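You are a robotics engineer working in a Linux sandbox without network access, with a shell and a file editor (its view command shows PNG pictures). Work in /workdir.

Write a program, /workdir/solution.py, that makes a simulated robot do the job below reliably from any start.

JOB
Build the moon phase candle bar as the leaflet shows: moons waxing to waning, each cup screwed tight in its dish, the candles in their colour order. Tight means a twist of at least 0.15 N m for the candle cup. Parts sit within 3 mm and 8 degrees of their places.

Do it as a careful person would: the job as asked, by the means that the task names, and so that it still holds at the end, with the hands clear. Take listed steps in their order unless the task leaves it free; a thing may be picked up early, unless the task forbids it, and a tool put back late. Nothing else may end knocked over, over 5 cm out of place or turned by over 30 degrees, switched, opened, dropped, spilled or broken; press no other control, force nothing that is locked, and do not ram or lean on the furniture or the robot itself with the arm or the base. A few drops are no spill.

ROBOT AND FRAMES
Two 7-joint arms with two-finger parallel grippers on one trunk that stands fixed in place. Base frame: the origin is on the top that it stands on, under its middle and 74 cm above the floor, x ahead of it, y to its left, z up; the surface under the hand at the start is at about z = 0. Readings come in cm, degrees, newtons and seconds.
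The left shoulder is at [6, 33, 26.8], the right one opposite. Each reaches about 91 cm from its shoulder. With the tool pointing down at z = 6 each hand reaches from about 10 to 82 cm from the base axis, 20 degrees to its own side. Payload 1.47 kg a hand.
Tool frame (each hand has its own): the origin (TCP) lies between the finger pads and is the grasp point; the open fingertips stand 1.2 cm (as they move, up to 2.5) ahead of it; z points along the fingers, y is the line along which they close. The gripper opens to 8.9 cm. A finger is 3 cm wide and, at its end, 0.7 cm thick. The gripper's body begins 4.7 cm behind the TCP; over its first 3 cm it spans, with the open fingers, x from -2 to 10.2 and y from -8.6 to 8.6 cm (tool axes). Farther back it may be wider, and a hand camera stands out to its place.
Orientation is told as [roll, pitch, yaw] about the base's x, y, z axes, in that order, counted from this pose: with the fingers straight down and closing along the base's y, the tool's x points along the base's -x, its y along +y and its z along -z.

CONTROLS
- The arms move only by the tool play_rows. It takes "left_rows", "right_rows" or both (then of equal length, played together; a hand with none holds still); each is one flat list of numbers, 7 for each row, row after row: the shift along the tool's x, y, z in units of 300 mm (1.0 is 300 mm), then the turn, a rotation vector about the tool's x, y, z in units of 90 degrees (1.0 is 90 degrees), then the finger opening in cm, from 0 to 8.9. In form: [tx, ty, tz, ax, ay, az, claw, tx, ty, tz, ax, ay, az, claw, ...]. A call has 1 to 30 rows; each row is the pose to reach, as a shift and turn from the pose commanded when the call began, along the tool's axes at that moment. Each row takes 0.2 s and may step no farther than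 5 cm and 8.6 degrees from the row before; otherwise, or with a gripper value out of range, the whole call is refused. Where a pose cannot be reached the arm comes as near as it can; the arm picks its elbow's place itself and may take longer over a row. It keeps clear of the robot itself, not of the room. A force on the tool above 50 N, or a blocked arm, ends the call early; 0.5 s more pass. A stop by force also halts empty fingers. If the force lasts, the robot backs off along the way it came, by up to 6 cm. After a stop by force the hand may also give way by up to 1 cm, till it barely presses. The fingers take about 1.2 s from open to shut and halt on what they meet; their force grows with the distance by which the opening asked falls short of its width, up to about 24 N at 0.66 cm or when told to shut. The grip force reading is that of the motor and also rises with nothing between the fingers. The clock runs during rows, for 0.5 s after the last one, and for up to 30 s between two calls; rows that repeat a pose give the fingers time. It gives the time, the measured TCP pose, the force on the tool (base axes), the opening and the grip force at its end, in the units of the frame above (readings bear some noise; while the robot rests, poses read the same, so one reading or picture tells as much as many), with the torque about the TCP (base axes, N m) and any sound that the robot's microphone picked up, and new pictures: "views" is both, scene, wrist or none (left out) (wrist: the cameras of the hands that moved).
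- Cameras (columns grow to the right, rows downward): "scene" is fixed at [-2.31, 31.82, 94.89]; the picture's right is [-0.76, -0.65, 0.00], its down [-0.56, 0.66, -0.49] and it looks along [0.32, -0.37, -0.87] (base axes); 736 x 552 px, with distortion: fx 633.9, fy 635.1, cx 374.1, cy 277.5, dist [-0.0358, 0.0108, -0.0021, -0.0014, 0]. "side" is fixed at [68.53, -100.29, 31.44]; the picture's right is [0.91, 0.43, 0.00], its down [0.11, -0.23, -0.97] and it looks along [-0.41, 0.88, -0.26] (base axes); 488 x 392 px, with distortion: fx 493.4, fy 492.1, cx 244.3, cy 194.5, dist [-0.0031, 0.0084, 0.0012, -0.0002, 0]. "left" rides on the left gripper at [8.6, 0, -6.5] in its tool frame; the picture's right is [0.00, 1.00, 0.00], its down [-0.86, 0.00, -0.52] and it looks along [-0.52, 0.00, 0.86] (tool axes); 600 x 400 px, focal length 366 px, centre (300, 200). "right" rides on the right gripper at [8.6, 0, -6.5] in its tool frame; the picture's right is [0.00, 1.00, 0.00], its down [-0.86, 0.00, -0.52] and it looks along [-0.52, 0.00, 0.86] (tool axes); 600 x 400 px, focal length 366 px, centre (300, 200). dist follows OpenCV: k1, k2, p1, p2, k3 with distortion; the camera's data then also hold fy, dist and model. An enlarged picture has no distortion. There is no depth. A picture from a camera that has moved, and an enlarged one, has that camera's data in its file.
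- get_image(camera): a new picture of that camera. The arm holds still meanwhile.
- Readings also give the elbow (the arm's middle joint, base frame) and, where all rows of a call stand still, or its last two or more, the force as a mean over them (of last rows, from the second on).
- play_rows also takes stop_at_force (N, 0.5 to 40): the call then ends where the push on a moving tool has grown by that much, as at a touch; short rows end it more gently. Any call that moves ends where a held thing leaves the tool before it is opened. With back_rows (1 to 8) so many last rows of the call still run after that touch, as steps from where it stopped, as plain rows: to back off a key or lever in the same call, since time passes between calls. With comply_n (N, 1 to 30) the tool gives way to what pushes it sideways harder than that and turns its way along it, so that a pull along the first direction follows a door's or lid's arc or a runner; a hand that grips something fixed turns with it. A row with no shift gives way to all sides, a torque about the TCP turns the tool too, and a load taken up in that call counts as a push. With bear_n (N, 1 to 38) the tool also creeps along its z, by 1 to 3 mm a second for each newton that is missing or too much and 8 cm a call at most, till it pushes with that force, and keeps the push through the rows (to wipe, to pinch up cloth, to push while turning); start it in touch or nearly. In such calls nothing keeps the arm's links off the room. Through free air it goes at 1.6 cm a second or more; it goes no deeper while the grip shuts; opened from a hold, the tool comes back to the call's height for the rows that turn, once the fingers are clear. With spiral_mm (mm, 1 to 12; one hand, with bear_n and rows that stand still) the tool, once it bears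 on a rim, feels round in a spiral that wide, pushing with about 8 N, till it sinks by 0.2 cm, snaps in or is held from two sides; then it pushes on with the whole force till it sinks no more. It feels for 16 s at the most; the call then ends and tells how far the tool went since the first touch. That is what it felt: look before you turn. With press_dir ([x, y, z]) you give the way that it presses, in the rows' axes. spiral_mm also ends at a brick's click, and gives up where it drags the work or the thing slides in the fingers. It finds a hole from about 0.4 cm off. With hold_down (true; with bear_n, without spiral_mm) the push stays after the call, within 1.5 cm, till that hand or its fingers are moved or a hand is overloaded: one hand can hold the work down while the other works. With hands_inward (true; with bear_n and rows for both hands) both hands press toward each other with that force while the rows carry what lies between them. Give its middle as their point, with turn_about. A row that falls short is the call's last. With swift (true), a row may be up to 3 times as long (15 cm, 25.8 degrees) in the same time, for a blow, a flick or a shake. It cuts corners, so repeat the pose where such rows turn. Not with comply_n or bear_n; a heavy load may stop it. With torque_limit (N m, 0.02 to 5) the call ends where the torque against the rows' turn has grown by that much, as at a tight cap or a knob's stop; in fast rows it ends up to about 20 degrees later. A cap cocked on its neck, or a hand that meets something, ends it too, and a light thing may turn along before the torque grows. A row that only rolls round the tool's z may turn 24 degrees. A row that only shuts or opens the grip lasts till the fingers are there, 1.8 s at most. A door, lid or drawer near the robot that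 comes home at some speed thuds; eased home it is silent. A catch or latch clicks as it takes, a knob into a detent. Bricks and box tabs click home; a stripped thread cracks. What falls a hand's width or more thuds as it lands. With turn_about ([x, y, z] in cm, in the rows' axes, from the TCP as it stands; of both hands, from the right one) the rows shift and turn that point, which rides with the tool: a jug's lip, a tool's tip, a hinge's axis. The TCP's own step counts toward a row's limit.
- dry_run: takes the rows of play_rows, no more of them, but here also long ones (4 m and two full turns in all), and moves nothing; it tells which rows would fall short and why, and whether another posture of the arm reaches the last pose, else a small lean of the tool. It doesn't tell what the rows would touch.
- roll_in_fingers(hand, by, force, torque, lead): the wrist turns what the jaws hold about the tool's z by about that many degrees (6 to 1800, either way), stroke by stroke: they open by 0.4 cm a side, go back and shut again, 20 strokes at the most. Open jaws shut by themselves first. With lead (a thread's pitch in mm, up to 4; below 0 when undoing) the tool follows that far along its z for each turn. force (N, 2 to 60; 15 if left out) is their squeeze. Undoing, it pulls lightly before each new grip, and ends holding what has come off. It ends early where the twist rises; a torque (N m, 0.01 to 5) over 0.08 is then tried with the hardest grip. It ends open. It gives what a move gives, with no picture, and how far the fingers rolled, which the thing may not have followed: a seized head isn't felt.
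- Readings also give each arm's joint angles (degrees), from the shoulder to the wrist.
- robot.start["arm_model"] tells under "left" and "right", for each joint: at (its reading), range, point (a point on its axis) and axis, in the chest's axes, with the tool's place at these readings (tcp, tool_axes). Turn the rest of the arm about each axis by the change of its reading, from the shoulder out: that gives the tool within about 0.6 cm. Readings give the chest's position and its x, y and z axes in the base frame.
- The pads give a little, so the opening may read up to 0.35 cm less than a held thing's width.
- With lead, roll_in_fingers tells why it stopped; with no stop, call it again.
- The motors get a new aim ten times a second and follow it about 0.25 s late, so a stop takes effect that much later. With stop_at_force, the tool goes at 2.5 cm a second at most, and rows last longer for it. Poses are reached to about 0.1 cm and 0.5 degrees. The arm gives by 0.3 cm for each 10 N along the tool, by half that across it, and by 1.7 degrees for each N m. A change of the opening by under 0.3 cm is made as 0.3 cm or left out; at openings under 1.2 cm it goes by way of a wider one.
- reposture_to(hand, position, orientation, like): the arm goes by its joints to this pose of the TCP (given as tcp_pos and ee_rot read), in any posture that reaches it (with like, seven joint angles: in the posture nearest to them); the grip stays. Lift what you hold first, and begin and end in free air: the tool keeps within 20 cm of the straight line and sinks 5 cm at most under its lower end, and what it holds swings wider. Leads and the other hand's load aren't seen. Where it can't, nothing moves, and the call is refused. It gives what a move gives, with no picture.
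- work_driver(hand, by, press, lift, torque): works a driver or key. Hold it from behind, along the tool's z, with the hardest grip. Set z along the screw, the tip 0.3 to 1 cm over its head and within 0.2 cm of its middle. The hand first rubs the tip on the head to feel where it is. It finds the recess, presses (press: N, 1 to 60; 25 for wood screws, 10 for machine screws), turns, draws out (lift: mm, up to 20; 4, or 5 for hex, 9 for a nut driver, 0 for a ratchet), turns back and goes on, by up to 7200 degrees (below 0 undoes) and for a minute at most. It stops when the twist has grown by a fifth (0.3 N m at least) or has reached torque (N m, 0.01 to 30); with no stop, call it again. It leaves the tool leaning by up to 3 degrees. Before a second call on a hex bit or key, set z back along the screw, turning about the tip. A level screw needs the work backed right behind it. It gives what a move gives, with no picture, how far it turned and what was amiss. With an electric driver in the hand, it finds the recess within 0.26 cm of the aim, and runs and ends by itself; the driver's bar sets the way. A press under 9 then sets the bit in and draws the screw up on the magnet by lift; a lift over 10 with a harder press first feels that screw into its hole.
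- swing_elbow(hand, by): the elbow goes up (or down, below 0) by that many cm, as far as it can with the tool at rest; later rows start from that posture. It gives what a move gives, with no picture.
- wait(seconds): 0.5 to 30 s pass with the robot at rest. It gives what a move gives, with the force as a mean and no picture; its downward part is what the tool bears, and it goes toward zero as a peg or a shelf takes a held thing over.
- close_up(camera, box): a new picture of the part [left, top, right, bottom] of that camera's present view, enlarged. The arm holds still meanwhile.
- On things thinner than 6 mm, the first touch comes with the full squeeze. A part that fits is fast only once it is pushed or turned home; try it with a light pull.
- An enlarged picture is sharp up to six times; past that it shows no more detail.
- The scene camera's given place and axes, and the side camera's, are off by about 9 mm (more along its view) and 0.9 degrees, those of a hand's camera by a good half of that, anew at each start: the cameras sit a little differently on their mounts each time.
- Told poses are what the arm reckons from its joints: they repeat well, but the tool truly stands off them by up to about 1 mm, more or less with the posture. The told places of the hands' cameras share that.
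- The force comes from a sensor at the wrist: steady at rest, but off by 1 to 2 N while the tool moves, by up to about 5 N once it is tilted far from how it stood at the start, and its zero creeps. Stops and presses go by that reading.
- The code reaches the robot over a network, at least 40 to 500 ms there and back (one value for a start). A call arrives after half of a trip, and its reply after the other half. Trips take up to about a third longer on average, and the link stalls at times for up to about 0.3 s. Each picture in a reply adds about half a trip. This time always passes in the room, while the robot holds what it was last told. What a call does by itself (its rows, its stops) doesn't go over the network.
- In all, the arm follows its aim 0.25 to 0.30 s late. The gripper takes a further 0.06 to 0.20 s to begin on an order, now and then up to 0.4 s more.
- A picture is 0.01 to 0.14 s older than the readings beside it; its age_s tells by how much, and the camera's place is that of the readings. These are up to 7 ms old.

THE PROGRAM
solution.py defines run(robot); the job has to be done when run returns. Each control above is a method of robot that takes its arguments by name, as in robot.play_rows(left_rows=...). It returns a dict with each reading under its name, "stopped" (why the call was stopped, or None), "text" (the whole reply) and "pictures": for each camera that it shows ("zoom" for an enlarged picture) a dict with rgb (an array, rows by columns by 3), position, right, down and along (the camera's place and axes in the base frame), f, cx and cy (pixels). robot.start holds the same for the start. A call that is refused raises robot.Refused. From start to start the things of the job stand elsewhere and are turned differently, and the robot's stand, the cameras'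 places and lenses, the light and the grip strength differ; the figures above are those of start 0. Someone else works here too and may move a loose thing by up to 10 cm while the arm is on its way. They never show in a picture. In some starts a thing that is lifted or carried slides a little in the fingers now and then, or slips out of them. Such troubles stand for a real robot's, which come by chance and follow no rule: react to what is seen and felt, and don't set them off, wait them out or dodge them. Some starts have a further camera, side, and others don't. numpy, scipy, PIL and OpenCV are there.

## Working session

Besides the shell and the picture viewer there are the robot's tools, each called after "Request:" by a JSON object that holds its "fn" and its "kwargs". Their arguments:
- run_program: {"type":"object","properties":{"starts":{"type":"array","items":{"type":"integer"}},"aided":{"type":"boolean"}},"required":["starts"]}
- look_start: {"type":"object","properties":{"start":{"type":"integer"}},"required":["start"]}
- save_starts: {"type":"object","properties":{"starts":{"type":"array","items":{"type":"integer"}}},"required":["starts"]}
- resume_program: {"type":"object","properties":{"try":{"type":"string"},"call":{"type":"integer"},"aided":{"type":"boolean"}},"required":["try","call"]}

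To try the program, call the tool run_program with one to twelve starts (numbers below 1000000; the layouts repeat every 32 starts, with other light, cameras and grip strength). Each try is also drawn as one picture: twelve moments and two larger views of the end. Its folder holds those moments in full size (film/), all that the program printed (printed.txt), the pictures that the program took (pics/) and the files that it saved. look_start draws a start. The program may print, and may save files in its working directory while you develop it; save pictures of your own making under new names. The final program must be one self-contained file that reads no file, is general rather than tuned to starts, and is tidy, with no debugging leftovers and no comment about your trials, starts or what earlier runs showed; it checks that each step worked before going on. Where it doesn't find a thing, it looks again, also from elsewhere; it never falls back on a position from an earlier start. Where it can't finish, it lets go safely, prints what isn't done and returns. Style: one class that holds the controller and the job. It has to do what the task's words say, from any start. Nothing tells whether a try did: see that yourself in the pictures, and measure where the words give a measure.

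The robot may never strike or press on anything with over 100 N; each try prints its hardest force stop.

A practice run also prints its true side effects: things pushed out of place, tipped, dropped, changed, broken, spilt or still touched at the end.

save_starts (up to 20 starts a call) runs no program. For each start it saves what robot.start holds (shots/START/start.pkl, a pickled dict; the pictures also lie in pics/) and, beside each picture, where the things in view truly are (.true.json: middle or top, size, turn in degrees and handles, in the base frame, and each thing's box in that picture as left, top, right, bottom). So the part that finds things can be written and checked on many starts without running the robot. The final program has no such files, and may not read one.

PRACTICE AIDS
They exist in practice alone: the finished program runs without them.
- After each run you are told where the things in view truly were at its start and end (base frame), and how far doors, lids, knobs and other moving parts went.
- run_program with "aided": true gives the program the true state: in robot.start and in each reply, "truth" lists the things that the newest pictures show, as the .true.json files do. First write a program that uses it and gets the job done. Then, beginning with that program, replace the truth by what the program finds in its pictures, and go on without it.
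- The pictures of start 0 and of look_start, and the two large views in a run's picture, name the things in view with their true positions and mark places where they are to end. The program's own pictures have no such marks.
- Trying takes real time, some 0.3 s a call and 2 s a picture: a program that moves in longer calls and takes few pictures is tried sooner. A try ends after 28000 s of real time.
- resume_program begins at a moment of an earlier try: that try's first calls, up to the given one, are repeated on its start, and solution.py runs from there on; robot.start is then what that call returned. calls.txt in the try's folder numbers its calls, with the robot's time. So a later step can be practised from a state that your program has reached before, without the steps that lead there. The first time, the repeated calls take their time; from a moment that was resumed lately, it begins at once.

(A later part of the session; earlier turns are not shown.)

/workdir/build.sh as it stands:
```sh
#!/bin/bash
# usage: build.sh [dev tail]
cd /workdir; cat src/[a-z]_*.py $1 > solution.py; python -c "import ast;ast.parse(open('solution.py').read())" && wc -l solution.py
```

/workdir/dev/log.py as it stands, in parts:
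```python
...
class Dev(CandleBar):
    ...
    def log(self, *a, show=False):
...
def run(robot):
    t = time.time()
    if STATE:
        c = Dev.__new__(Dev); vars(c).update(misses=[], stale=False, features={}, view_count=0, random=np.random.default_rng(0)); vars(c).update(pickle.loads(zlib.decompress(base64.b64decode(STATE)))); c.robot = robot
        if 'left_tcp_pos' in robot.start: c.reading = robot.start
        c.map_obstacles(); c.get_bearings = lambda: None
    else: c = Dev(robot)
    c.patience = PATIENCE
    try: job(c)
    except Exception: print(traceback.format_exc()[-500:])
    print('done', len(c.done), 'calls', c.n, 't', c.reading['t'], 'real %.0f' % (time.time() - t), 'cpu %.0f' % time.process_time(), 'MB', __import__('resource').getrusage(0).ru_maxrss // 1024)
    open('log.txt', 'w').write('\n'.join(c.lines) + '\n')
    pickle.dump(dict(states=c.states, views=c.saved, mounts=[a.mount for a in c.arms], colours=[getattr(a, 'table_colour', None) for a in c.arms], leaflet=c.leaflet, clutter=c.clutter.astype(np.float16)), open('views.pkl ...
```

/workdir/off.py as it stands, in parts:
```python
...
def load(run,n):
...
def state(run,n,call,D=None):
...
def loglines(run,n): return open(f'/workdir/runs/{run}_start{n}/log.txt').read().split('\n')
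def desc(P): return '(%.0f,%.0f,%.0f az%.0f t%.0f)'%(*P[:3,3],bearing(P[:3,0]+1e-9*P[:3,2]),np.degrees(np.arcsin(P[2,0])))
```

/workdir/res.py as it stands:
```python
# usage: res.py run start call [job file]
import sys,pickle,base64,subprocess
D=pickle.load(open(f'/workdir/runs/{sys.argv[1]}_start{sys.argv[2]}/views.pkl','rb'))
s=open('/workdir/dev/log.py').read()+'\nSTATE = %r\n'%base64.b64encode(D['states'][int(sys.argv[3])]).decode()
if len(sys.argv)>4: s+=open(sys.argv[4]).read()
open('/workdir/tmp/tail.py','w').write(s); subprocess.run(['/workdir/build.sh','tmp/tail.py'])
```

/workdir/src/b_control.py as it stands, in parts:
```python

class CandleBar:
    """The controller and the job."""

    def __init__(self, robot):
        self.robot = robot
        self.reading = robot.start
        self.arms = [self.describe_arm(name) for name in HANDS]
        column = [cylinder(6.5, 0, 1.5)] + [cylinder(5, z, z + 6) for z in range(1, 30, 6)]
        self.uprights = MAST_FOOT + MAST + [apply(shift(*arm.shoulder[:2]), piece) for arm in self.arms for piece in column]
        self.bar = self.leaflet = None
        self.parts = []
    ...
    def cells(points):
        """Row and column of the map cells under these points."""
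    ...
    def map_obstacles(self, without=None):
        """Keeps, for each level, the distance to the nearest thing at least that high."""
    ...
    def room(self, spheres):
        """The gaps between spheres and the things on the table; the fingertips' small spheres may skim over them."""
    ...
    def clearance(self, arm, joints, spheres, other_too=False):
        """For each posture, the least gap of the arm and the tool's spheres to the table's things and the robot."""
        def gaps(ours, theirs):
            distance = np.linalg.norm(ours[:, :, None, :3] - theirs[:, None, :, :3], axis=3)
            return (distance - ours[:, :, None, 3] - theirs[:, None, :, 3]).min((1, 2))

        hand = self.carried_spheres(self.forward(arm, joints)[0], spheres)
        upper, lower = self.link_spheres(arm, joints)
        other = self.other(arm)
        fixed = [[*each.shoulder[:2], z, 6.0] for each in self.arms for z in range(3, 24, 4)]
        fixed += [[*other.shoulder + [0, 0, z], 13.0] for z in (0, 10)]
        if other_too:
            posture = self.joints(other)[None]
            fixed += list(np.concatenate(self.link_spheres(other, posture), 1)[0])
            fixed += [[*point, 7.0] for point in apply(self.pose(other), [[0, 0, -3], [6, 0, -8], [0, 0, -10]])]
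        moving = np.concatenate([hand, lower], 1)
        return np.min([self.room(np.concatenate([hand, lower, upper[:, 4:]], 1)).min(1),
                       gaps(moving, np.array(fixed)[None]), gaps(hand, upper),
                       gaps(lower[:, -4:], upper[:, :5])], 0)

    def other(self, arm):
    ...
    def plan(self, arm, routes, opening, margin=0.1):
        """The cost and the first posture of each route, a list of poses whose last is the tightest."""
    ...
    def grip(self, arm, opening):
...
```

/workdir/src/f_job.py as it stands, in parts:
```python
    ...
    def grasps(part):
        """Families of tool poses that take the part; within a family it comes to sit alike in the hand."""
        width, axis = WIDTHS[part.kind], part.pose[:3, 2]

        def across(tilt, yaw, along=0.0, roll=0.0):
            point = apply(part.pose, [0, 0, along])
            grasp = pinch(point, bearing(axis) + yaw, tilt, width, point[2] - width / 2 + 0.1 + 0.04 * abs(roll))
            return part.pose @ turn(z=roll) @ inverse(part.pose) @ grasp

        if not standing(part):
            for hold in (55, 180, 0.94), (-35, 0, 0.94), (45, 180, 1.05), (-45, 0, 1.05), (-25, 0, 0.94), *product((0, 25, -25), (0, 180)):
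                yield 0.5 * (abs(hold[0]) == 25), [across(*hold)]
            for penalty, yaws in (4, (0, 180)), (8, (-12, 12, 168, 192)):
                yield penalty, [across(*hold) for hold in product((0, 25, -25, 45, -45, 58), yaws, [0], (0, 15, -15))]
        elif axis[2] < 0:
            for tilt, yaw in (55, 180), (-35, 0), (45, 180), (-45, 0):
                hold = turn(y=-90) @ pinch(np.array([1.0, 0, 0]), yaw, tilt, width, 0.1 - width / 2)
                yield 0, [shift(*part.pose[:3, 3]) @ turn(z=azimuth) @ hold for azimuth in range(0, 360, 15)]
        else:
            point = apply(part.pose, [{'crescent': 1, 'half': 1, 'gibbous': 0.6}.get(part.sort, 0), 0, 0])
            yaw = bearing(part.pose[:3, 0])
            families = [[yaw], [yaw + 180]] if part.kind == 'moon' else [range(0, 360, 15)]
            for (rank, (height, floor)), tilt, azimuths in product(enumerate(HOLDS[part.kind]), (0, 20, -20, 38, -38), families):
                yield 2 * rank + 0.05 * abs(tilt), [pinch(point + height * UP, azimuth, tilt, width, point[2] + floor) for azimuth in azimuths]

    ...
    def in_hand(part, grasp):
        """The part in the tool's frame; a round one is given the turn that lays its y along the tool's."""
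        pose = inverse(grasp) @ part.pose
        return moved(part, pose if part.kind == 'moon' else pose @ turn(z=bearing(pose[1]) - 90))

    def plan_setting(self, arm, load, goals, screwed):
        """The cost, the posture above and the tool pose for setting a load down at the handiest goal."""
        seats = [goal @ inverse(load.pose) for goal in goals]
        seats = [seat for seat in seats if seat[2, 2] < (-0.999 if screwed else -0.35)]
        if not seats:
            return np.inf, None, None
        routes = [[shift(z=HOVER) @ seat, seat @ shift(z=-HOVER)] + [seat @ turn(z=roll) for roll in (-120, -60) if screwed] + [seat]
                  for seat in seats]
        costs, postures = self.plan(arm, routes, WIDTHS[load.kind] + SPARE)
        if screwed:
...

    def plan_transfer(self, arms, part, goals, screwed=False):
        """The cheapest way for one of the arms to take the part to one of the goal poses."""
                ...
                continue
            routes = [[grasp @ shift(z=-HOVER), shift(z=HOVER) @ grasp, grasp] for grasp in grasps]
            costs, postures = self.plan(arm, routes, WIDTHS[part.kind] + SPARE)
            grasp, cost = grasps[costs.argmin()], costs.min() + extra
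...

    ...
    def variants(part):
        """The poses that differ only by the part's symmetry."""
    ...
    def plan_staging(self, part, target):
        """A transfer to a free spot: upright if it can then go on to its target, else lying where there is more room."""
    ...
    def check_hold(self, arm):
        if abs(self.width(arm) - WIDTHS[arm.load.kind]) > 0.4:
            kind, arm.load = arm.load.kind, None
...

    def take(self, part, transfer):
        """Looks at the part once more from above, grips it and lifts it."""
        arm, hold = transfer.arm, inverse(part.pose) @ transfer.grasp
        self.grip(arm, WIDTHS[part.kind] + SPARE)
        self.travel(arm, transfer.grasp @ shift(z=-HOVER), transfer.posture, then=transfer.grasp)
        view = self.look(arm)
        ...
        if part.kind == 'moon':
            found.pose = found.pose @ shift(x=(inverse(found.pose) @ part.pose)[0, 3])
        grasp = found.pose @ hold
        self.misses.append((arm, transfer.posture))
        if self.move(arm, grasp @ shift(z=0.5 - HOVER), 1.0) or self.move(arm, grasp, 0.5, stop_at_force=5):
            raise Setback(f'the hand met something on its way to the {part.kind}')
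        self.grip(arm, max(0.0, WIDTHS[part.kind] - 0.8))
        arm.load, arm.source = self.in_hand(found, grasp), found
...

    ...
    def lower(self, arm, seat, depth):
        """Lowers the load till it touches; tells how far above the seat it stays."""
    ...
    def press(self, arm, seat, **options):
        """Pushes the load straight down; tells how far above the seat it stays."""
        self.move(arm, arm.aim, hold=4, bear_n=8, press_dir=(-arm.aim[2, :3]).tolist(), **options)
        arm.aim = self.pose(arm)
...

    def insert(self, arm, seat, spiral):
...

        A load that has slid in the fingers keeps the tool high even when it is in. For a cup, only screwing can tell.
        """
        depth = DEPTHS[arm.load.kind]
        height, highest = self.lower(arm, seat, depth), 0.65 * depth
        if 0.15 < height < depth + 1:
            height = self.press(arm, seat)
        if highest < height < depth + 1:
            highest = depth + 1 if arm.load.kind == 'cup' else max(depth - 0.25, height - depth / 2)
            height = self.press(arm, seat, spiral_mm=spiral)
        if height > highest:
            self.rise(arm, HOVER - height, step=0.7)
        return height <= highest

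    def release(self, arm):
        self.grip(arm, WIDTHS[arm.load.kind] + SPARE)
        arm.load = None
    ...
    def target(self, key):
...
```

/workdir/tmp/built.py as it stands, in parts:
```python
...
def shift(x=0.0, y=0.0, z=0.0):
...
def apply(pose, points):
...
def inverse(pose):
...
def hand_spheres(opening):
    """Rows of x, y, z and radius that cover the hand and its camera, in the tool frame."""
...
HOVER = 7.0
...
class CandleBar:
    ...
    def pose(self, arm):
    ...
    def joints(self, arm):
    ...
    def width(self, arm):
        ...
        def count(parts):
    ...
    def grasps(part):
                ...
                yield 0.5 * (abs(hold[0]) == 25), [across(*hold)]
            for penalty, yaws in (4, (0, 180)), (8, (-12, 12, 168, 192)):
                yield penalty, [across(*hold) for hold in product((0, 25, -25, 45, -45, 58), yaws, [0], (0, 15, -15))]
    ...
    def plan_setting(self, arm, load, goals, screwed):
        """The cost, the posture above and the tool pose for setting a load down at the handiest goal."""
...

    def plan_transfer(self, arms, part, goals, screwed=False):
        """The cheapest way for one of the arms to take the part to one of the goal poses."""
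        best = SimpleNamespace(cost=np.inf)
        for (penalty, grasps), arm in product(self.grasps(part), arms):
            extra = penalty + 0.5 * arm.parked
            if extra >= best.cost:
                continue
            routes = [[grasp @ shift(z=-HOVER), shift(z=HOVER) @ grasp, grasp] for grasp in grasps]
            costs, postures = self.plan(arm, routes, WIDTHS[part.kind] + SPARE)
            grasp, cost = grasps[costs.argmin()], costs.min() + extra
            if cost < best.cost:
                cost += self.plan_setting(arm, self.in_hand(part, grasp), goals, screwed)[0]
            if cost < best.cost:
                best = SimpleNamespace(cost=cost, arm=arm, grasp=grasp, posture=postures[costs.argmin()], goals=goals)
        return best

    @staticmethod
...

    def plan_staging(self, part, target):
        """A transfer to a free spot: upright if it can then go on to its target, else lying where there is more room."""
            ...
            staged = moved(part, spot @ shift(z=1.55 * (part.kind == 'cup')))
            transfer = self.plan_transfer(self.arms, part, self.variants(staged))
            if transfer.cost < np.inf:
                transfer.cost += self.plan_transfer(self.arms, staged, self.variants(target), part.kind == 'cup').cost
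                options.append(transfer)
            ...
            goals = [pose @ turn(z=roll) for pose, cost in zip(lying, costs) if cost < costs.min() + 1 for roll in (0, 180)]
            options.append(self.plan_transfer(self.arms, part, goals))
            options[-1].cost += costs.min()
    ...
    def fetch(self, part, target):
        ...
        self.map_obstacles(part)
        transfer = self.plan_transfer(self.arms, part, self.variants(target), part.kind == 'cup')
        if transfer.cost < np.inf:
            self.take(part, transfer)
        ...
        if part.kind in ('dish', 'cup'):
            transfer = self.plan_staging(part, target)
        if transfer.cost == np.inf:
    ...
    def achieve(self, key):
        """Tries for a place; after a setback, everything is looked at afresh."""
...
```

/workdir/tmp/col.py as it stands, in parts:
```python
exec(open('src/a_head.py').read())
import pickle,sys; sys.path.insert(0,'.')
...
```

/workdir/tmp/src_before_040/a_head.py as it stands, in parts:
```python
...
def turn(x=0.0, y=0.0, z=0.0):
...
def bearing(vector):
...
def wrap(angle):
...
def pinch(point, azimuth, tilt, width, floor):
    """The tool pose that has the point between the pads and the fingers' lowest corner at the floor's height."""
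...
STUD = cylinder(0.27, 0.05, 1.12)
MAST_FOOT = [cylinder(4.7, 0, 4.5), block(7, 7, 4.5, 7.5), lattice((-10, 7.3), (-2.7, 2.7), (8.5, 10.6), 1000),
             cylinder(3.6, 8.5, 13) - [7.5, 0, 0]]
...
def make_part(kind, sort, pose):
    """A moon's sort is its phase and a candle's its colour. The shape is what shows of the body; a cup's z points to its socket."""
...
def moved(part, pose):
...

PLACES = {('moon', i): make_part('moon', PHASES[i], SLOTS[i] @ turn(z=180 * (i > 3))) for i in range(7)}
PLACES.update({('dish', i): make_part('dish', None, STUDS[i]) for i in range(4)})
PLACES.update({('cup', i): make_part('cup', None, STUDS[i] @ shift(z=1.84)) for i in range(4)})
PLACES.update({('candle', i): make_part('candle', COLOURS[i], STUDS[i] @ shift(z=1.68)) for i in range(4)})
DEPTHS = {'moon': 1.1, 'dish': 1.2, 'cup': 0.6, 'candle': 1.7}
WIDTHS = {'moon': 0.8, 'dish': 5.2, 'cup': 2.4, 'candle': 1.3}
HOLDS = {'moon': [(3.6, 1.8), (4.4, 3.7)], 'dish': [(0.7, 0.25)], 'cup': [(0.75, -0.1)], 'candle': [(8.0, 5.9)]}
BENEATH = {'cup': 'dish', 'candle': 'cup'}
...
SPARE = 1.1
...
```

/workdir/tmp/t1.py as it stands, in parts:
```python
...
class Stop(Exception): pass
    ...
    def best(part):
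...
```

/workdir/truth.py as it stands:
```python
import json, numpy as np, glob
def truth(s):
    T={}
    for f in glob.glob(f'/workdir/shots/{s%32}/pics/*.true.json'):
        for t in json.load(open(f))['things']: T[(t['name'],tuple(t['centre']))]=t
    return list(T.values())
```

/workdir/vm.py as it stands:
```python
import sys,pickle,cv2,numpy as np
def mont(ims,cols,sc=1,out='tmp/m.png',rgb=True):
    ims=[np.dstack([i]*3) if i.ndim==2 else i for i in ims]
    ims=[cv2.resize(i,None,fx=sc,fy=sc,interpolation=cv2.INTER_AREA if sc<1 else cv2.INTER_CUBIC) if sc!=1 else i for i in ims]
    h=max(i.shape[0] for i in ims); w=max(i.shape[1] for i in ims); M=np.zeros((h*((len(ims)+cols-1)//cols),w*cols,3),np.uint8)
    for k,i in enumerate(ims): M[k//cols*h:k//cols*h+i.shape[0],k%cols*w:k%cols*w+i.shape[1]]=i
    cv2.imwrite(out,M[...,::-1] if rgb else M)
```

```bash
cd /workdir && cp -r src tmp/src_before_046 && cat > tmp/near.py <<'EOF'
exec(open('/workdir/off.py').read())
G=np.array([[1.8,0,6.1,6.9],[1.2,0,11,6.0],[1.2,0,15,6.0]])
def gaps(T,w,sh):
    h=hand_spheres(w); p=apply(inverse(shift(*sh[:2]))@T,h[:,:3])
    return (np.linalg.norm(p[:,None]-G[:,:3],axis=2)-h[:,3:]-G[:,3]).min(0)
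for d in sorted(glob.glob('/workdir/runs/0[34]*_start*')):
    run,n=os.path.basename(d).split('_start')
    if run not in ('031','032','036','041'): continue
    D=pickle.load(open(d+'/views.pkl','rb')); L=loglines(run,n); sh={'left':[6,33],'right':[6,-33]}
    for v in D['views']:
        if v['tag']=='take' and isinstance(v.get('found'),tuple):
            g=np.min([gaps(v['tool']@shift(z=z),v['opening'],sh[v['hand']]) for z in (0,3.5,7)],0)
            if g.min()<0.6: print('OK  ',run,n,v['step'],desc(v['tool']@shift(z=7)),g)
    seen=0
    for l in L:
        if 'BLOCKED' in l and 'get down' in l and seen<4:
            seen+=1
            c=state(run,int(n),int(l.split()[0]),D); a=c.arms['right' in l]; T=c.pose(a)
            print('BLK ',run,n,l.split()[2],desc(T@shift(z=7)),'load' if a.load else '',np.min([gaps(T@shift(z=z),c.width(a),a.shoulder) for z in (0,3.5,7)],0),c.joints(a).round())
EOF
python tmp/near.py 2>&1 | cut -c1-150
```

```text
BLK  031 21 dish0 (18,29,2 az-150 t0)  [-0.29  0.78  0.69] [ 60. -28. -28. 165. 161. -42.  80.]
BLK  031 21 dish0 (19,28,2 az30 t-0)  [-0.25  0.82  0.7 ] [ 64. -30. -30. 166. 158. -42. -96.]
BLK  031 21 dish0 (19,28,2 az105 t0)  [-0.19  0.81  0.71] [ 63. -29. -29. 166. 159. -42. -22.]
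OK   032 32 dish1 (12,-21,3 az-165 t-0) [0.33 1.39 1.33]
BLK  032 33 cup3 (11,-19,3 az145 t55)  [-0.25  1.5   3.32] [ 108. -100.  -97.  148.  131.  -75.  107.]
BLK  032 33 cup3 (11,-19,3 az-35 t-35)  [0.12 0.91 1.09] [115. -82. -78. 162. 132. -64. -55.]
BLK  032 33 cup3 (11,-19,3 az-35 t-35)  [0.01 0.82 1.03] [ -16.    7.   20.  157. -153.  -48. -163.]
OK   032 34 dish1 (20,-36,2 az-135 t0) [0.38 1.59 1.56]
OK   032 34 cup3 (18,28,3 az-7 t0) [ 0.76  0.02 -0.04]
OK   032 35 dish2 (10,23,3 az-45 t-20) [0.55 1.81 1.7 ]
OK   032 35 dish3 (19,-36,2 az-60 t0) [-0.4   0.56  0.36]
BLK  032 37 dish0 (17,26,3 az-165 t-0)  [-0.16  0.84  0.73] [ 79. -30. -30. 166. 158. -43.  84.]
BLK  032 37 dish0 (17,26,2 az15 t-0)  [-0.19  0.86  0.76] [ 77. -30. -30. 166. 159. -42. -99.]
OK   032 41 cup3 (6,-44,3 az145 t25) [0.15 1.45 0.99]
OK   036 67 dish1 (18,-36,3 az-60 t0) [-0.38  0.58  0.36]
OK   036 67 dish3 (10,23,3 az90 t38) [1.76 1.49 0.42]
BLK  036 67 dish1 (19,-36,3 az120 t-0)  [-0.33  0.26  0.27] [ 26. -29. -26. 166. 161. -42.  77.]
BLK  036 75 cup3 (16,-40,3 az-89 t-25)  [1.16 2.83 3.56] [-136. -100.   71.  164.   59.  126.  -37.]
BLK  036 75 cup3 (16,-40,3 az-89 t0)  [-0.95 -0.18 -0.31] [  5. -32. -25. 168. 161. -43. -93.]
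OK   036 77 cup2 (8,-44,3 az151 t25) [0.34 1.7  1.19]
OK   041 64 dish1 (12,-21,2 az-165 t-0) [0.35 1.44 1.41]
OK   041 65 cup3 (11,-19,3 az148 t55) [-0.01  1.95  3.9 ]
OK   041 65 cup3 (11,-19,3 az-33 t-35) [0.1  1.05 1.42]
OK   041 66 dish1 (20,-36,2 az-135 t0) [0.24 1.45 1.43]
OK   041 66 cup3 (18,28,3 az-6 t0) [0.79 0.06 0.01]
BLK  041 69 dish0 (17,26,2 az-165 t-0)  [-0.39  0.66  0.55] [ 78. -31. -29. 166. 158. -43.  84.]
BLK  041 69 dish0 (17,26,2 az15 t0)  [-0.34  0.73  0.63] [ 77. -30. -28. 166. 159. -42. -98.]
BLK  041 78 cup2 (16,-37,3 az109 t55)  [-0.83  3.54  2.72] [ -53.   40.   -5.  127. -166.  -69.   -0.]
BLK  041 78 cup2 (16,-37,3 az109 t55)  [-0.85  3.51  2.71] [-146.   69.   81.  147.  -35.   93. -120.]
BLK  041 78 cup2 (16,-37,3 az109 t55)  [-0.81  3.56  2.74] [  64.  -86. -103.  132.  140.  -85.   78.]
BLK  041 78 cup2 (16,-37,3 az109 t45)  [-0.74  2.23  1.19] [   2.  -14.  -58.  158.    2.   72. -162.]
BLK  041 83 dish2 (3,-45,2 az-150 t0)  [1.92 2.   1.79] [-60. -31. -29. 167. 158. -43. -99.]
BLK  041 85 dish0 (18,28,3 az-150 t-0)  [-0.26  0.79  0.69] [ 61. -28. -27. 165. 161. -42.  81.]
BLK  041 85 dish0 (18,28,2 az30 t0)  [-0.29  0.77  0.67] [ 65. -30. -30. 166. 158. -42. -96.]
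OK   041 99 dish1 (18,-36,2 az-60 t0) [-0.39  0.58  0.38]
OK   041 99 dish3 (10,23,3 az-45 t-20) [0.59 1.94 1.83]
```

```bash
cd /workdir && python - <<'EOF'
import re
def sub(f,a,b,n=1):
    s=open(f).read(); assert s.count(a)>=1,(f,a); 
    if n==1: assert s.count(a)==1,(f,a,s.count(a))
    open(f,'w').write(s.replace(a,b))
B='src/b_control.py'; F='src/f_job.py'; A='src/a_head.py'
sub(B,"""        moving = np.concatenate([hand, lower], 1)
        return np.min([self.room(np.concatenate([hand, lower, upper[:, 4:]], 1)).min(1),
                       gaps(moving, np.array(fixed)[None]), gaps(hand, upper),
                       gaps(lower[:, -4:], upper[:, :5])], 0)
""","""        moving = np.concatenate([hand, lower], 1)
        return np.min([self.room(np.concatenate([hand, lower, upper[:, 4:]], 1)).min(1),
                       gaps(moving, np.array(fixed)[None]), gaps(hand, upper), gaps(lower[:, -4:], upper[:, :5]),
                       gaps(hand, COLUMN_GUARD + [[[*arm.shoulder[:2], 0, 0]]])], 0)
""")
sub(A,"""MAST_FOOT = [""","""COLUMN_GUARD = np.array([1.8, 0, 6.1, 6.8])  # a sphere at each column's foot that the robot keeps the fingers out of
MAST_FOOT = [""")
sub(A,"""HOLDS = {""","""CUP_LENGTH = 3.1
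HOLDS = {""")
sub(A,"""

class CandleBar:""","""

def span(load):
    \"\"\"How wide a part, given in the tool's frame, is between the fingers.\"\"\"
    return CUP_LENGTH if load.kind == 'cup' and abs(load.pose[1, 2]) > 0.7 else WIDTHS[load.kind]


class CandleBar:""")
sub(F,"""                yield penalty, [across(*hold) for hold in product((0, 25, -25, 45, -45, 58), yaws, [0], (0, 15, -15))]
""","""                yield penalty, [across(*hold) for hold in product((0, 25, -25, 45, -45, 58), yaws, [0], (0, 15, -15))]
            yield 3, [pinch(part.pose[:3, 3], bearing(axis) + yaw, tilt, CUP_LENGTH, part.pose[2, 3] - width / 2 + 0.1)
                      for tilt, yaw in product((0, 25, -25, 45, -45), (90, 270))]
""")
sub(F,"""        \"\"\"The part in the tool's frame; a round one is given the turn that lays its y along the tool's.\"\"\"
        pose = inverse(grasp) @ part.pose
        return moved(part, pose if part.kind == 'moon' else pose @ turn(z=bearing(pose[1]) - 90))
""","""        \"\"\"The part in the tool's frame; a round one is turned so that its y lies along the tool's, or else its x along the fingers.\"\"\"
        pose = inverse(grasp) @ part.pose
        roll = bearing(pose[2]) if abs(pose[1, 2]) > 0.7 else bearing(pose[1]) - 90
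        return moved(part, pose if part.kind == 'moon' else pose @ turn(z=roll))
""")
sub(F,"self.plan(arm, routes, WIDTHS[load.kind] + SPARE)","self.plan(arm, routes, span(load) + SPARE)")
sub(F,"self.plan(arm, routes, WIDTHS[part.kind] + SPARE)","self.plan(arm, routes, span(self.in_hand(part, grasps[0])) + SPARE)")
sub(F,"abs(self.width(arm) - WIDTHS[arm.load.kind]) > 0.4","abs(self.width(arm) - span(arm.load)) > 0.4")
sub(F,"""        arm, hold = transfer.arm, inverse(part.pose) @ transfer.grasp
        self.grip(arm, WIDTHS[part.kind] + SPARE)
""","""        arm, hold, width = transfer.arm, inverse(part.pose) @ transfer.grasp, span(self.in_hand(part, transfer.grasp))
        self.grip(arm, width + SPARE)
""")
sub(F,"max(0.0, WIDTHS[part.kind] - 0.8)","max(0.0, width - 0.8)")
sub(F,"self.grip(arm, WIDTHS[arm.load.kind] + SPARE)","self.grip(arm, span(arm.load) + SPARE)")
sub(F,"""            found.pose = found.pose @ shift(x=(inverse(found.pose) @ part.pose)[0, 3])
""","""            found.pose = found.pose @ shift(x=(inverse(found.pose) @ part.pose)[0, 3])
        elif part.kind == 'candle':
            found.pose = (found.pose + part.pose) / 2
""")
sub(F,'''"""Looks at the part once more from above, grips it and lifts it."""''','''"""Looks at the part once more, grips it and lifts it. Along the fingers' width, a tall part is placed better by earlier views."""''')
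sub(F,"hold=4, bear_n=8","hold=10, bear_n=8")
sub(F,"""        depth = DEPTHS[arm.load.kind]
        height, highest = self.lower(arm, seat, depth), 0.65 * depth
        if 0.15 < height < depth + 1:
            height = self.press(arm, seat)
        if highest < height < depth + 1:
            highest = depth + 1 if arm.load.kind == 'cup' else max(depth - 0.25, height - depth / 2)
            height = self.press(arm, seat, spiral_mm=spiral)
""","""        depth = DEPTHS[arm.load.kind]
        height = self.lower(arm, seat, depth)
        highest = max(0.62 * depth, height - depth / 2)
        if 0.15 < height < depth + 1:
            height = self.press(arm, seat)
        if highest < height < depth + 1:
            highest = depth + 1 if arm.load.kind == 'cup' else highest
            height = self.press(arm, seat, spiral_mm=spiral)
""")
sub(F,"A load that has slid in the fingers keeps the tool high even when it is in. For a cup, only screwing can tell.","A load that has slid in the fingers keeps the tool high, so it also counts how far it sinks from the first touch.\n        For a cup, only screwing can tell.")
EOF
grep -n "WIDTHS\[" src/f_job.py | cut -c1-150; cat tmp/mc.py | head -60
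```

```text
7:        width, axis = WIDTHS[part.kind], part.pose[:3, 2]
44:        costs, postures = self.plan(arm, routes, WIDTHS[load.kind] + SPARE)
58:            costs, postures = self.plan(arm, routes, WIDTHS[part.kind] + SPARE)
100:            costs = np.min([self.plan(arm, routes, WIDTHS['cup'] + SPARE)[0] for arm in self.arms], 0)
109:        if abs(self.width(arm) - WIDTHS[arm.load.kind]) > 0.4:
116:        self.grip(arm, WIDTHS[part.kind] + SPARE)
127:        self.grip(arm, max(0.0, WIDTHS[part.kind] - 0.8))
180:        self.grip(arm, WIDTHS[arm.load.kind] + SPARE)
190:        self.grip(arm, WIDTHS['cup'] + SPARE)
198:        self.grip(arm, WIDTHS['cup'] + SPARE)
213:        self.grip(arm, WIDTHS['cup'] + SPARE)
215:        self.grip(arm, WIDTHS['cup'] - 0.8)
exec(open('/workdir/off.py').read())
def cases(N,seed=0):
    rng=np.random.default_rng(seed); S={}
    for s in (32,34,35,37,39,41):
        n=[int(l.split()[0]) for l in loglines('032',s) if 'cup0 SNAP real' in l][0]
        S[s]=state('032',s,n)
    out=[]
    while len(out)<N:
        s=rng.choice(list(S)); c=S[s]; c.parts=[p for p in c.parts if p.kind!='cup']; c.map_obstacles()
        k=len(out)%2; a=rng.uniform(0,2*np.pi)
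        p=np.array([6,33*rng.choice([-1,1])])+rng.uniform(10,12.5)*np.array([np.cos(a),np.sin(a)]) if k else rng.uniform(8.5,11.5)*np.array([np.cos(a),np.sin(a)])
        if p[0]<(-1 if k else -4) or c.levels[0][1][c.cells(np.r_[p,0])]<3.0: continue
        out.append((c,s,make_part('cup',None,shift(*p,1.2)@turn(z=rng.uniform(0,360))@turn(y=90))))
    return outTraceback (most recent call last):
  File "<stdin>", line 20, in <module>
  File "<stdin>", line 3, in sub
AssertionError: ('src/a_head.py', '\n\nclass CandleBar:')
```

```bash
cd /workdir && tail -5 src/a_head.py | cat -A | cut -c1-100; head -4 src/b_control.py; rm -r src && cp -r tmp/src_before_046 src && cat > tmp/ed.py <<'EOF'
def sub(f,a,b,n=1):
    s=open(f).read(); assert s.count(a)>=1,(f,a); 
    if n==1: assert s.count(a)==1,(f,a,s.count(a))
    open(f,'w').write(s.replace(a,b))
B='/workdir/src/b_control.py'; F='/workdir/src/f_job.py'; A='/workdir/src/a_head.py'; C='/workdir/src/c_vision.py'; D='/workdir/src/d_stock.py'; E='/workdir/src/e_survey.py'
EOF
python - <<'EOF'
exec(open('/workdir/tmp/ed.py').read())
sub(B,"""                       gaps(moving, np.array(fixed)[None]), gaps(hand, upper),
                       gaps(lower[:, -4:], upper[:, :5])], 0)
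""","""                       gaps(moving, np.array(fixed)[None]), gaps(hand, upper), gaps(lower[:, -4:], upper[:, :5]),
                       gaps(hand, COLUMN_GUARD + [[[*arm.shoulder[:2], 0, 0]]])], 0)
""")
sub(A,"""MAST_FOOT = [""","""COLUMN_GUARD = np.array([1.8, 0, 6.1, 6.8])  # a sphere at each column's foot that the robot keeps the fingers out of
MAST_FOOT = [""")
sub(A,"""HOLDS = {""","""CUP_LENGTH = 3.1
HOLDS = {""")
sub(A,"""

PLACES = {(""","""

def span(load):
    \"\"\"How wide a part, given in the tool's frame, is between the fingers.\"\"\"
    return CUP_LENGTH if load.kind == 'cup' and abs(load.pose[1, 2]) > 0.7 else WIDTHS[load.kind]


PLACES = {(""")
sub(F,"""                yield penalty, [across(*hold) for hold in product((0, 25, -25, 45, -45, 58), yaws, [0], (0, 15, -15))]
""","""                yield penalty, [across(*hold) for hold in product((0, 25, -25, 45, -45, 58), yaws, [0], (0, 15, -15))]
            yield 3, [pinch(part.pose[:3, 3], bearing(axis) + yaw, tilt, CUP_LENGTH, part.pose[2, 3] - width / 2 + 0.1)
                      for tilt, yaw in product((0, 25, -25, 45, -45), (90, 270))]
""")
sub(F,"""        \"\"\"The part in the tool's frame; a round one is given the turn that lays its y along the tool's.\"\"\"
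        pose = inverse(grasp) @ part.pose
        return moved(part, pose if part.kind == 'moon' else pose @ turn(z=bearing(pose[1]) - 90))
""","""        \"\"\"The part in the tool's frame; a round one is turned to lay its y along the tool's, or else its x along the fingers.\"\"\"
        pose = inverse(grasp) @ part.pose
        roll = bearing(pose[2]) if abs(pose[1, 2]) > 0.7 else bearing(pose[1]) - 90
        return moved(part, pose if part.kind == 'moon' else pose @ turn(z=roll))
""")
sub(F,"self.plan(arm, routes, WIDTHS[load.kind] + SPARE)","self.plan(arm, routes, span(load) + SPARE)")
sub(F,"self.plan(arm, routes, WIDTHS[part.kind] + SPARE)","self.plan(arm, routes, span(self.in_hand(part, grasps[0])) + SPARE)")
sub(F,"abs(self.width(arm) - WIDTHS[arm.load.kind]) > 0.4","abs(self.width(arm) - span(arm.load)) > 0.4")
sub(F,"""        arm, hold = transfer.arm, inverse(part.pose) @ transfer.grasp
        self.grip(arm, WIDTHS[part.kind] + SPARE)
""","""        arm, hold, width = transfer.arm, inverse(part.pose) @ transfer.grasp, span(self.in_hand(part, transfer.grasp))
        self.grip(arm, width + SPARE)
""")
sub(F,"max(0.0, WIDTHS[part.kind] - 0.8)","max(0.0, width - 0.8)")
sub(F,"self.grip(arm, WIDTHS[arm.load.kind] + SPARE)","self.grip(arm, span(arm.load) + SPARE)")
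sub(F,"""            found.pose = found.pose @ shift(x=(inverse(found.pose) @ part.pose)[0, 3])
""","""            found.pose = found.pose @ shift(x=(inverse(found.pose) @ part.pose)[0, 3])
        elif part.kind == 'candle':
            found.pose = (found.pose + part.pose) / 2
""")
sub(F,'''"""Looks at the part once more from above, grips it and lifts it."""''','''"""Looks at the part once more, grips it and lifts it. From above a tall part is hard to place, so earlier views count too."""''')
sub(F,"hold=4, bear_n=8","hold=10, bear_n=8")
sub(F,"""        depth = DEPTHS[arm.load.kind]
        height, highest = self.lower(arm, seat, depth), 0.65 * depth
        if 0.15 < height < depth + 1:
            height = self.press(arm, seat)
        if highest < height < depth + 1:
            highest = depth + 1 if arm.load.kind == 'cup' else max(depth - 0.25, height - depth / 2)
            height = self.press(arm, seat, spiral_mm=spiral)
""","""        depth = DEPTHS[arm.load.kind]
        height = self.lower(arm, seat, depth)
        highest = max(0.62 * depth, height - depth / 2)
        if 0.15 < height < depth + 1:
            height = self.press(arm, seat)
        if highest < height < depth + 1:
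            highest = depth + 1 if arm.load.kind == 'cup' else highest
            height = self.press(arm, seat, spiral_mm=spiral)
""")
sub(F,"A load that has slid in the fingers keeps the tool high even when it is in. For a cup, only screwing can tell.","A load that has slid in the fingers keeps the tool high, so it also counts how far it sinks from the first touch.\n        For a cup, only screwing can tell.")
EOF
cat > tmp/mc2.py <<'EOF'
exec(open('/workdir/off.py').read())
rng=np.random.default_rng(int(sys.argv[1])); S={}
for s in (32,34,35,37,39,41):
    n=[int(l.split()[0]) for l in loglines('032',s) if 'cup0 SNAP real' in l][0]
    S[s]=state('032',s,n)
k=0
while k<20:
    s=rng.choice(list(S)); c=S[s]; c.parts=[p for p in c.parts if p.kind!='cup']; c.map_obstacles()
    a=rng.uniform(-110,110); r=rng.uniform(9.6,11.5); p=np.array([6,33*rng.choice([-1,1])])+r*np.array([np.cos(np.radians(a)),np.sin(np.radians(a))])
    if c.levels[0][1][c.cells(np.r_[p,0])]<3.0: continue
    k+=1; y=rng.uniform(0,360); part=make_part('cup',None,shift(*p,1.2)@turn(z=y)@turn(y=90)); T=c.target(('cup',0 if p[1]>0 else 3))
    t0=time.time(); t=c.plan_transfer(c.arms,part,c.variants(T),True); how='direct'
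    if t.cost==np.inf: t=c.plan_staging(part,T); how='stage'
    print('%d r%.1f a%.0f rel%.0f'%(s,r,a,abs(wrap(2*(y-a))/2)),how,'%.1f'%t.cost,'' if t.cost==np.inf else '%s span %.1f %s'%(t.arm.name[0],span(c.in_hand(part,t.grasp)),desc(t.grasp)),'%.0fs'%(time.time()-t0),flush=True)
EOF
(python tmp/mc2.py 1 > tmp/m1.txt &  python tmp/mc2.py 2 > tmp/m2.txt; wait); cat tmp/m1.txt tmp/m2.txt
```

```text
THREAD = 0.3$
TWIST = 0.22$
HOVER = 7.0$
SPARE = 1.1$
LEVELS = np.array([1.2, 2.2, 2.5, 3.5, 4.6, 5.7, 7.6, 10.6, 11.7, 15, 21, 30, 90])$


class CandleBar:
    """The controller and the job."""
35 r9.9 a99 rel62 stage 6.7 l span 3.1 (5,43,3 az72 t-45) 16s
34 r11.2 a-17 rel16 stage 5.2 r span 2.4 (17,-37,3 az-33 t-25) 38s
37 r11.0 a-104 rel62 stage 6.2 l span 2.4 (2,22,3 az14 t45) 6s
39 r10.2 a63 rel80 stage 6.3 r span 3.1 (11,-23,3 az-107 t45) 24s
41 r10.0 a-21 rel64 stage inf  17s
32 r10.5 a-48 rel41 stage 3.0 r span 2.4 (15,25,3 az-7 t-45) 8s
41 r11.4 a-75 rel80 stage 5.4 r span 3.1 (9,-45,3 az96 t45) 55s
35 r9.7 a92 rel82 stage 6.7 l span 3.1 (6,43,3 az100 t-45) 14s
41 r10.8 a-96 rel43 stage 2.8 r span 2.4 (6,-45,3 az-53 t-35) 8s
34 r11.2 a-53 rel56 stage 5.4 l span 3.1 (13,23,3 az-87 t-25) 45s
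37 r11.1 a40 rel29 stage 3.3 l span 2.4 (15,42,3 az-111 t55) 7s
37 r9.8 a-68 rel16 stage 3.0 r span 2.4 (11,23,3 az-52 t-45) 8s
37 r10.8 a-108 rel8 stage 3.8 r span 2.4 (2,-45,3 az-101 t-35) 9s
35 r10.0 a-48 rel82 stage 6.2 r span 3.1 (13,25,3 az-40 t-45) 17s
41 r9.9 a102 rel72 stage 7.0 l span 2.4 (2,43,3 az-6 t45) 4s
35 r10.7 a-17 rel26 stage 5.1 l span 2.4 (18,30,3 az9 t-35) 14s
35 r11.2 a92 rel47 stage 5.2 l span 2.4 (5,45,3 az139 t-25) 36s
32 r11.1 a-56 rel48 stage 4.0 l span 2.4 (12,23,3 az-104 t-25) 37s
41 r11.2 a-96 rel25 stage 2.8 l span 2.4 (4,21,3 az-121 t-25) 40s
32 r10.9 a-40 rel75 stage 6.8 r span 3.1 (15,-40,3 az-26 t-45) 54s
41 r11.1 a-44 rel77 stage 5.9 r span 3.1 (14,-41,3 az123 t45) 59s
35 r10.0 a50 rel30 stage 8.9 l span 2.4 (14,41,3 az-160 t45) 9s
37 r10.7 a35 rel19 stage 8.8 r span 2.4 (16,-26,3 az-126 t45) 7s
39 r10.4 a37 rel11 stage 7.0 r span 2.4 (15,-26,3 az48 t-25) 30s
41 r10.3 a40 rel27 stage 3.0 l span 2.4 (14,41,3 az67 t-35) 6s
34 r11.3 a2 rel83 stage 6.3 r span 3.1 (18,-32,3 az-171 t45) 50s
41 r10.5 a93 rel24 stage 4.1 r span 2.4 (6,-22,3 az70 t-25) 35s
39 r10.0 a-87 rel45 stage 5.3 r span 2.4 (8,-44,3 az-42 t-35) 7s
37 r10.8 a77 rel70 stage 4.0 l span 2.4 (7,44,3 az-34 t55) 8s
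37 r11.2 a21 rel43 stage 8.6 r span 2.4 (17,36,3 az-8 t-43) 46s
35 r11.2 a25 rel26 stage 4.6 l span 2.4 (17,38,3 az-1 t-25) 36s
32 r10.6 a-35 rel67 stage 6.3 r span 3.1 (15,27,3 az-12 t-45) 28s
34 r10.9 a-102 rel86 stage 5.4 r span 3.1 (4,-44,3 az74 t45) 44s
34 r10.3 a74 rel83 stage 5.4 l span 3.1 (9,44,3 az-99 t45) 45s
35 r9.9 a-72 rel70 stage 3.8 r span 2.4 (8,-44,3 az-143 t-45) 6s
32 r11.2 a-106 rel39 stage 6.5 r span 2.4 (2,-44,3 az-144 t-25) 43s
34 r10.8 a-3 rel4 stage 6.9 r span 2.4 (17,-33,3 az1 t-25) 36s
35 r10.7 a55 rel13 stage 7.9 l span 2.4 (12,43,3 az-152 t43) 31s
34 r10.0 a102 rel34 stage 4.1 l span 2.4 (4,43,3 az68 t-25) 21s
41 r10.2 a-101 rel75 stage 5.0 l span 2.4 (6,22,3 az154 t55) 6s
```

```bash
cd /workdir && python - <<'EOF'
exec(open('/workdir/tmp/ed.py').read())
sub(F,"""            yield 3, [pinch(part.pose[:3, 3], bearing(axis) + yaw, tilt, CUP_LENGTH, part.pose[2, 3] - width / 2 + 0.1)
                      for tilt, yaw in product((0, 25, -25, 45, -45), (90, 270))]
""","")
sub(F,"for penalty, yaws in (4, (0, 180)), (8, (-12, 12, 168, 192)):","for penalty, yaws in (4, (0, 180)), (4, (90, 270)), (8, (-12, 12, 168, 192)), (8, (75, 105, 255, 285)):")
EOF
cat > tmp/mc3.py <<'EOF'
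exec(open('/workdir/off.py').read())
s=41; n=[int(l.split()[0]) for l in loglines('032',s) if 'cup0 SNAP real' in l][0]; c=state('032',s,n)
c.parts=[p for p in c.parts if p.kind!='cup']; c.map_obstacles()
r=float(sys.argv[1])
for a in (0,-25,-50):
  line=[]
  for rel in range(0,180,15):
    p=np.array([6,-33])+r*np.array([np.cos(np.radians(a)),np.sin(np.radians(a))])
    part=make_part('cup',None,shift(*p,1.2)@turn(z=a+rel)@turn(y=90)); best=[]
    for pen,G in c.grasps(part):
        routes = [[g @ shift(z=-HOVER), shift(z=HOVER) @ g, g] for g in G]
        best.append(pen+c.plan(c.arms[1],routes,span(c.in_hand(part,G[0]))+SPARE)[0].min())
    line.append('%.0f'%min(best))
  print(r,a,line,flush=True)
EOF
(python tmp/mc3.py 9.7 > tmp/m1.txt &  python tmp/mc3.py 10.2 > tmp/m2.txt; wait); cat tmp/m1.txt tmp/m2.txt; grep -n "SNAP real" runs/041_start78/log.txt | sed -n 14p; grep "candle2 SNAP real" runs/041_start85/log.txt | head -1
```

```text
9.7 0 ['2', '3', 'inf', 'inf', 'inf', '11', '7', '11', 'inf', 'inf', 'inf', 'inf']
9.7 -25 ['2', '3', 'inf', 'inf', '12', '7', '7', '11', 'inf', 'inf', 'inf', '9']
9.7 -50 ['1', '2', '3', '12', '7', '6', '6', '8', '13', 'inf', '8', '4']
10.2 0 ['1', '2', '4', 'inf', '11', '7', '6', '7', '11', 'inf', 'inf', '8']
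10.2 -25 ['1', '2', '3', '12', '8', '6', '6', '7', '12', 'inf', '11', '4']
10.2 -50 ['1', '1', '2', '3', '6', '5', '5', '6', '8', '8', '4', '3']
219:442 t840 cup2 SNAP real 2120
628 t1359 candle2 SNAP real 3194
```

```bash
cd /workdir && python - <<'EOF'
exec(open('/workdir/tmp/ed.py').read())
sub(F,"""            for penalty, yaws in (4, (0, 180)), (4, (90, 270)), (8, (-12, 12, 168, 192)), (8, (75, 105, 255, 285)):
                yield penalty, [across(*hold) for hold in product((0, 25, -25, 45, -45, 58), yaws, [0], (0, 15, -15))]
""","""            for penalty, yaws, alongs in ((4, (0, 180), (0, 1, -1)), (4, (90, 270), [0]),
                                          (8, (-15, 15, 165, 195), (0, 1, -1)), (8, (75, 105, 255, 285), [0])):
                yield penalty, [across(*hold) for hold in product((0, 25, -25, 45, -45, 58), yaws, alongs, (0, 15, -15))]
""")
sub(F,"""    def plan_transfer(self, arms, part, goals, screwed=False):
        \"\"\"The cheapest way for one of the arms to take the part to one of the goal poses.\"\"\"
        best = SimpleNamespace(cost=np.inf)
        for (penalty, grasps), arm in product(self.grasps(part), arms):
            extra = penalty + 0.5 * arm.parked
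            if extra >= best.cost:
                continue
            routes = [[grasp @ shift(z=-HOVER), shift(z=HOVER) @ grasp, grasp] for grasp in grasps]
            costs, postures = self.plan(arm, routes, span(self.in_hand(part, grasps[0])) + SPARE)
            grasp, cost = grasps[costs.argmin()], costs.min() + extra
            if cost < best.cost:
                cost += self.plan_setting(arm, self.in_hand(part, grasp), goals, screwed)[0]
            if cost < best.cost:
                best = SimpleNamespace(cost=cost, arm=arm, grasp=grasp, posture=postures[costs.argmin()], goals=goals)
        return best
""","""    def plan_takes(self, part):
        \"\"\"For each arm and family of grasps, the handiest way to take the part; the cheapest come first.\"\"\"
        takes = []
        for (penalty, grasps), arm in product(self.grasps(part), self.arms):
            routes = [[grasp @ shift(z=-HOVER), shift(z=HOVER) @ grasp, grasp] for grasp in grasps]
            costs, postures = self.plan(arm, routes, span(self.in_hand(part, grasps[0])) + SPARE)
            takes.append(SimpleNamespace(cost=costs.min() + penalty + 0.5 * arm.parked, arm=arm, grasp=grasps[costs.argmin()],
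                                         posture=postures[costs.argmin()], load=self.in_hand(part, grasps[costs.argmin()])))
        return sorted(takes, key=lambda take: take.cost)

    def plan_transfer(self, takes, goals, screwed=False):
        \"\"\"The cheapest of the takes, counting the setting down at one of the goal poses.\"\"\"
        best = SimpleNamespace(cost=np.inf)
        for take in takes:
            if take.cost < best.cost:
                cost = take.cost + self.plan_setting(take.arm, take.load, goals, screwed)[0]
                if cost < best.cost:
                    best = SimpleNamespace(**{**vars(take), 'cost': cost, 'goals': goals})
        return best
""")
sub(F,"def plan_staging(self, part, target):","def plan_staging(self, part, takes, target):")
sub(F,"self.plan_transfer(self.arms, part, self.variants(staged))","self.plan_transfer(takes, self.variants(staged))")
sub(F,"self.plan_transfer(self.arms, staged, self.variants(target), part.kind == 'cup')","self.plan_transfer(self.plan_takes(staged), self.variants(target), part.kind == 'cup')")
sub(F,"self.plan_transfer(self.arms, part, goals)","self.plan_transfer(takes, goals)")
sub(F,"""        transfer = self.plan_transfer(self.arms, part, self.variants(target), part.kind == 'cup')
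""","""        takes = self.plan_takes(part)
        transfer = self.plan_transfer(takes, self.variants(target), part.kind == 'cup')
""")
sub(F,"self.plan_staging(part, target)","self.plan_staging(part, takes, target)")
sub(F,"span(self.in_hand(part, transfer.grasp))","span(transfer.load)")
EOF
sed -i 's/t=c.plan_transfer(c.arms,part,c.variants(T),True)/K=c.plan_takes(part); t=c.plan_transfer(K,c.variants(T),True)/; s/c.plan_staging(part,T)/c.plan_staging(part,K,T)/' tmp/mc2.py
(python tmp/mc3.py 9.7 > tmp/m1.txt &  python tmp/mc3.py 10.2 > tmp/m2.txt; wait); cat tmp/m1.txt tmp/m2.txt
cat > tmp/tt.py <<'EOF'
exec(open('/workdir/off.py').read())
for step in ('moon1','dish1','cup1','candle1'):
    n=[int(l.split()[0]) for l in loglines('041',64) if step+' SNAP real' in l][0]; c=state('041',64,n)
    p=[p for p in c.parts if p.kind==step[:-1]][0]; c.map_obstacles(p); t=time.time(); K=c.plan_takes(p); print(step,'%.1fs'%(time.time()-t),[round(k.cost,1) for k in K[:6]])
EOF
python tmp/tt.py
```

```text
9.7 0 ['2', '3', '10', 'inf', 'inf', '11', '7', '11', 'inf', 'inf', '8', '6']
9.7 -25 ['2', '3', '8', 'inf', '12', '7', '7', '11', 'inf', '11', '7', '6']
9.7 -50 ['1', '2', '3', '8', '7', '6', '6', '8', '8', '7', '6', '4']
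10.2 0 ['1', '2', '4', '12', '11', '7', '6', '7', '11', '11', '7', '6']
10.2 -25 ['1', '2', '3', '8', '8', '6', '6', '7', '12', '7', '6', '4']
10.2 -50 ['1', '1', '2', '3', '6', '5', '5', '6', '6', '6', '4', '3']
moon1 1.0s [np.float64(0.7), np.float64(1.0), np.float64(1.2), np.float64(1.6), np.float64(2.0), np.float64(2.4)]
dish1 1.2s [np.float64(2.2), np.float64(2.3), np.float64(2.5), np.float64(3.4), np.float64(3.9), np.float64(4.8)]
cup1 3.1s [np.float64(0.9), np.float64(1.0), np.float64(1.3), np.float64(1.5), np.float64(2.5), np.float64(2.9)]
candle1 0.6s [np.float64(0.0), np.float64(0.5), np.float64(1.0), np.float64(1.2), np.float64(1.7), np.float64(1.9)]
```

```bash
cd /workdir && cat > tmp/job_a.py <<'EOF'

def job(c):
    c.achieve(('cup', 2))
    print('\n'.join(l[:170] for l in c.lines if 'SNAP' not in l and 'vias' not in l and 'force on the tool' not in l))
EOF
python res.py 041 78 442 tmp/job_a.py
```

```text
1605 solution.py
```

Request:
{"fn": "resume_program", "kwargs": {"try": "041_start78", "call": 442}}

```text
start 78: the program ran to its end; ended at 842 s after 0 calls; force stops 0; side effects: none; picture: runs/046_start78/film.png
truly, at the start (base frame, cm): candle bar middle [24.6, -9.8, 1.7], turned -89.0 degrees; crescent moon middle [38.5, 11.6, 4.1], turned -90.0 degrees; half moon middle [41.7, -41.4, 4.1], turned 76.0 degrees; gibbous moon middle [38.5, 22.8, 4.1], turned -90.0 degrees; full moon middle [38.5, 17.8, 4.1], turned -90.0 degrees; gibbous moon middle [43.2, -35.7, 4.1], turned -104.0 degrees; half moon middle [38.5, 7.1, 4.1], turned 90.0 degrees; crescent moon middle [44.9, -28.9, 4.1], turned -104.0 degrees; drip dish middle [54.7, 11.6, 0.6], turned 3.0 degrees; drip dish middle [26.3, 28.1, 0.6], turned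 -84.0 degrees; drip dish middle [7.7, -9.4, 0.6], turned -59.0 degrees; drip dish middle [8.7, -23.2, 0.6], turned 138.0 degrees; chime candle middle [36.1, -11.3, 5.6], turned -94.0 degrees; chime candle middle [36.4, -6.1, 5.6], turned -94.0 degrees; chime candle middle [35.7, -16.4, 5.6], turned -94.0 degrees; chime candle middle [36.8, -0.9, 5.6], turned -94.0 degrees
truly, at the end (base frame, cm): candle bar middle [24.7, -9.9, 1.7], turned -89.0 degrees; crescent moon middle [28.2, 7.0, 4.3], turned -90.0 degrees; half moon middle [28.4, -20.9, 4.3], turned 90.0 degrees; gibbous moon middle [28.3, -4.6, 4.3], turned -90.0 degrees; full moon middle [28.3, -9.8, 4.3], turned -90.0 degrees; gibbous moon middle [28.4, -15.1, 4.3], turned 91.0 degrees; half moon middle [28.2, 1.2, 4.3], turned -90.0 degrees; crescent moon middle [28.4, -26.7, 4.3], turned 90.0 degrees; drip dish middle [22.3, -4.9, 2.7], turned -72.0 degrees; drip dish middle [22.2, 5.2, 2.7], turned -148.0 degrees; drip dish middle [22.4, -14.9, 2.8], turned 136.0 degrees; drip dish middle [22.4, -24.8, 2.8], turned -176.0 degrees; chime candle middle [36.1, -11.3, 5.6], turned -94.0 degrees; chime candle middle [36.4, -6.1, 5.6], turned -94.0 degrees; chime candle middle [35.7, -16.4, 5.6], turned -94.0 degrees; chime candle middle [36.8, -0.9, 5.6], turned -94.0 degrees
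^^^^^^^^^^^
  File "solution.py", line 1447, in achieve
    self.place(key)
    ~~~~~~~~~~^^^^^
  File "solution.py", line 1572, in place
    self.step = '%s%d' % key; self.snapshot(); self.log('SNAP real %.0f' % (time.time() - T0))
                              ~~~~~~~~~~~~~^^
  File "solution.py", line 1504, in snapshot
    self.states[self.n] = zlib.compress(pickle.dumps(d))
                                        ~~~~~~~~~~~~^^^
AttributeError: Can't get local object 'run.<locals>.<lambda>'

done 13 calls 442 t 841.9 real 0 cpu 2 MB 124
```

```bash
cd /workdir && python - <<'EOF'
exec(open('/workdir/tmp/ed.py').read())
sub('dev/log.py',"c.map_obstacles(); c.get_bearings = lambda: None","c.map_obstacles(); Dev.get_bearings = lambda self: None")
EOF
python res.py 041 78 442 tmp/job_a.py
```

```text
1605 solution.py
```

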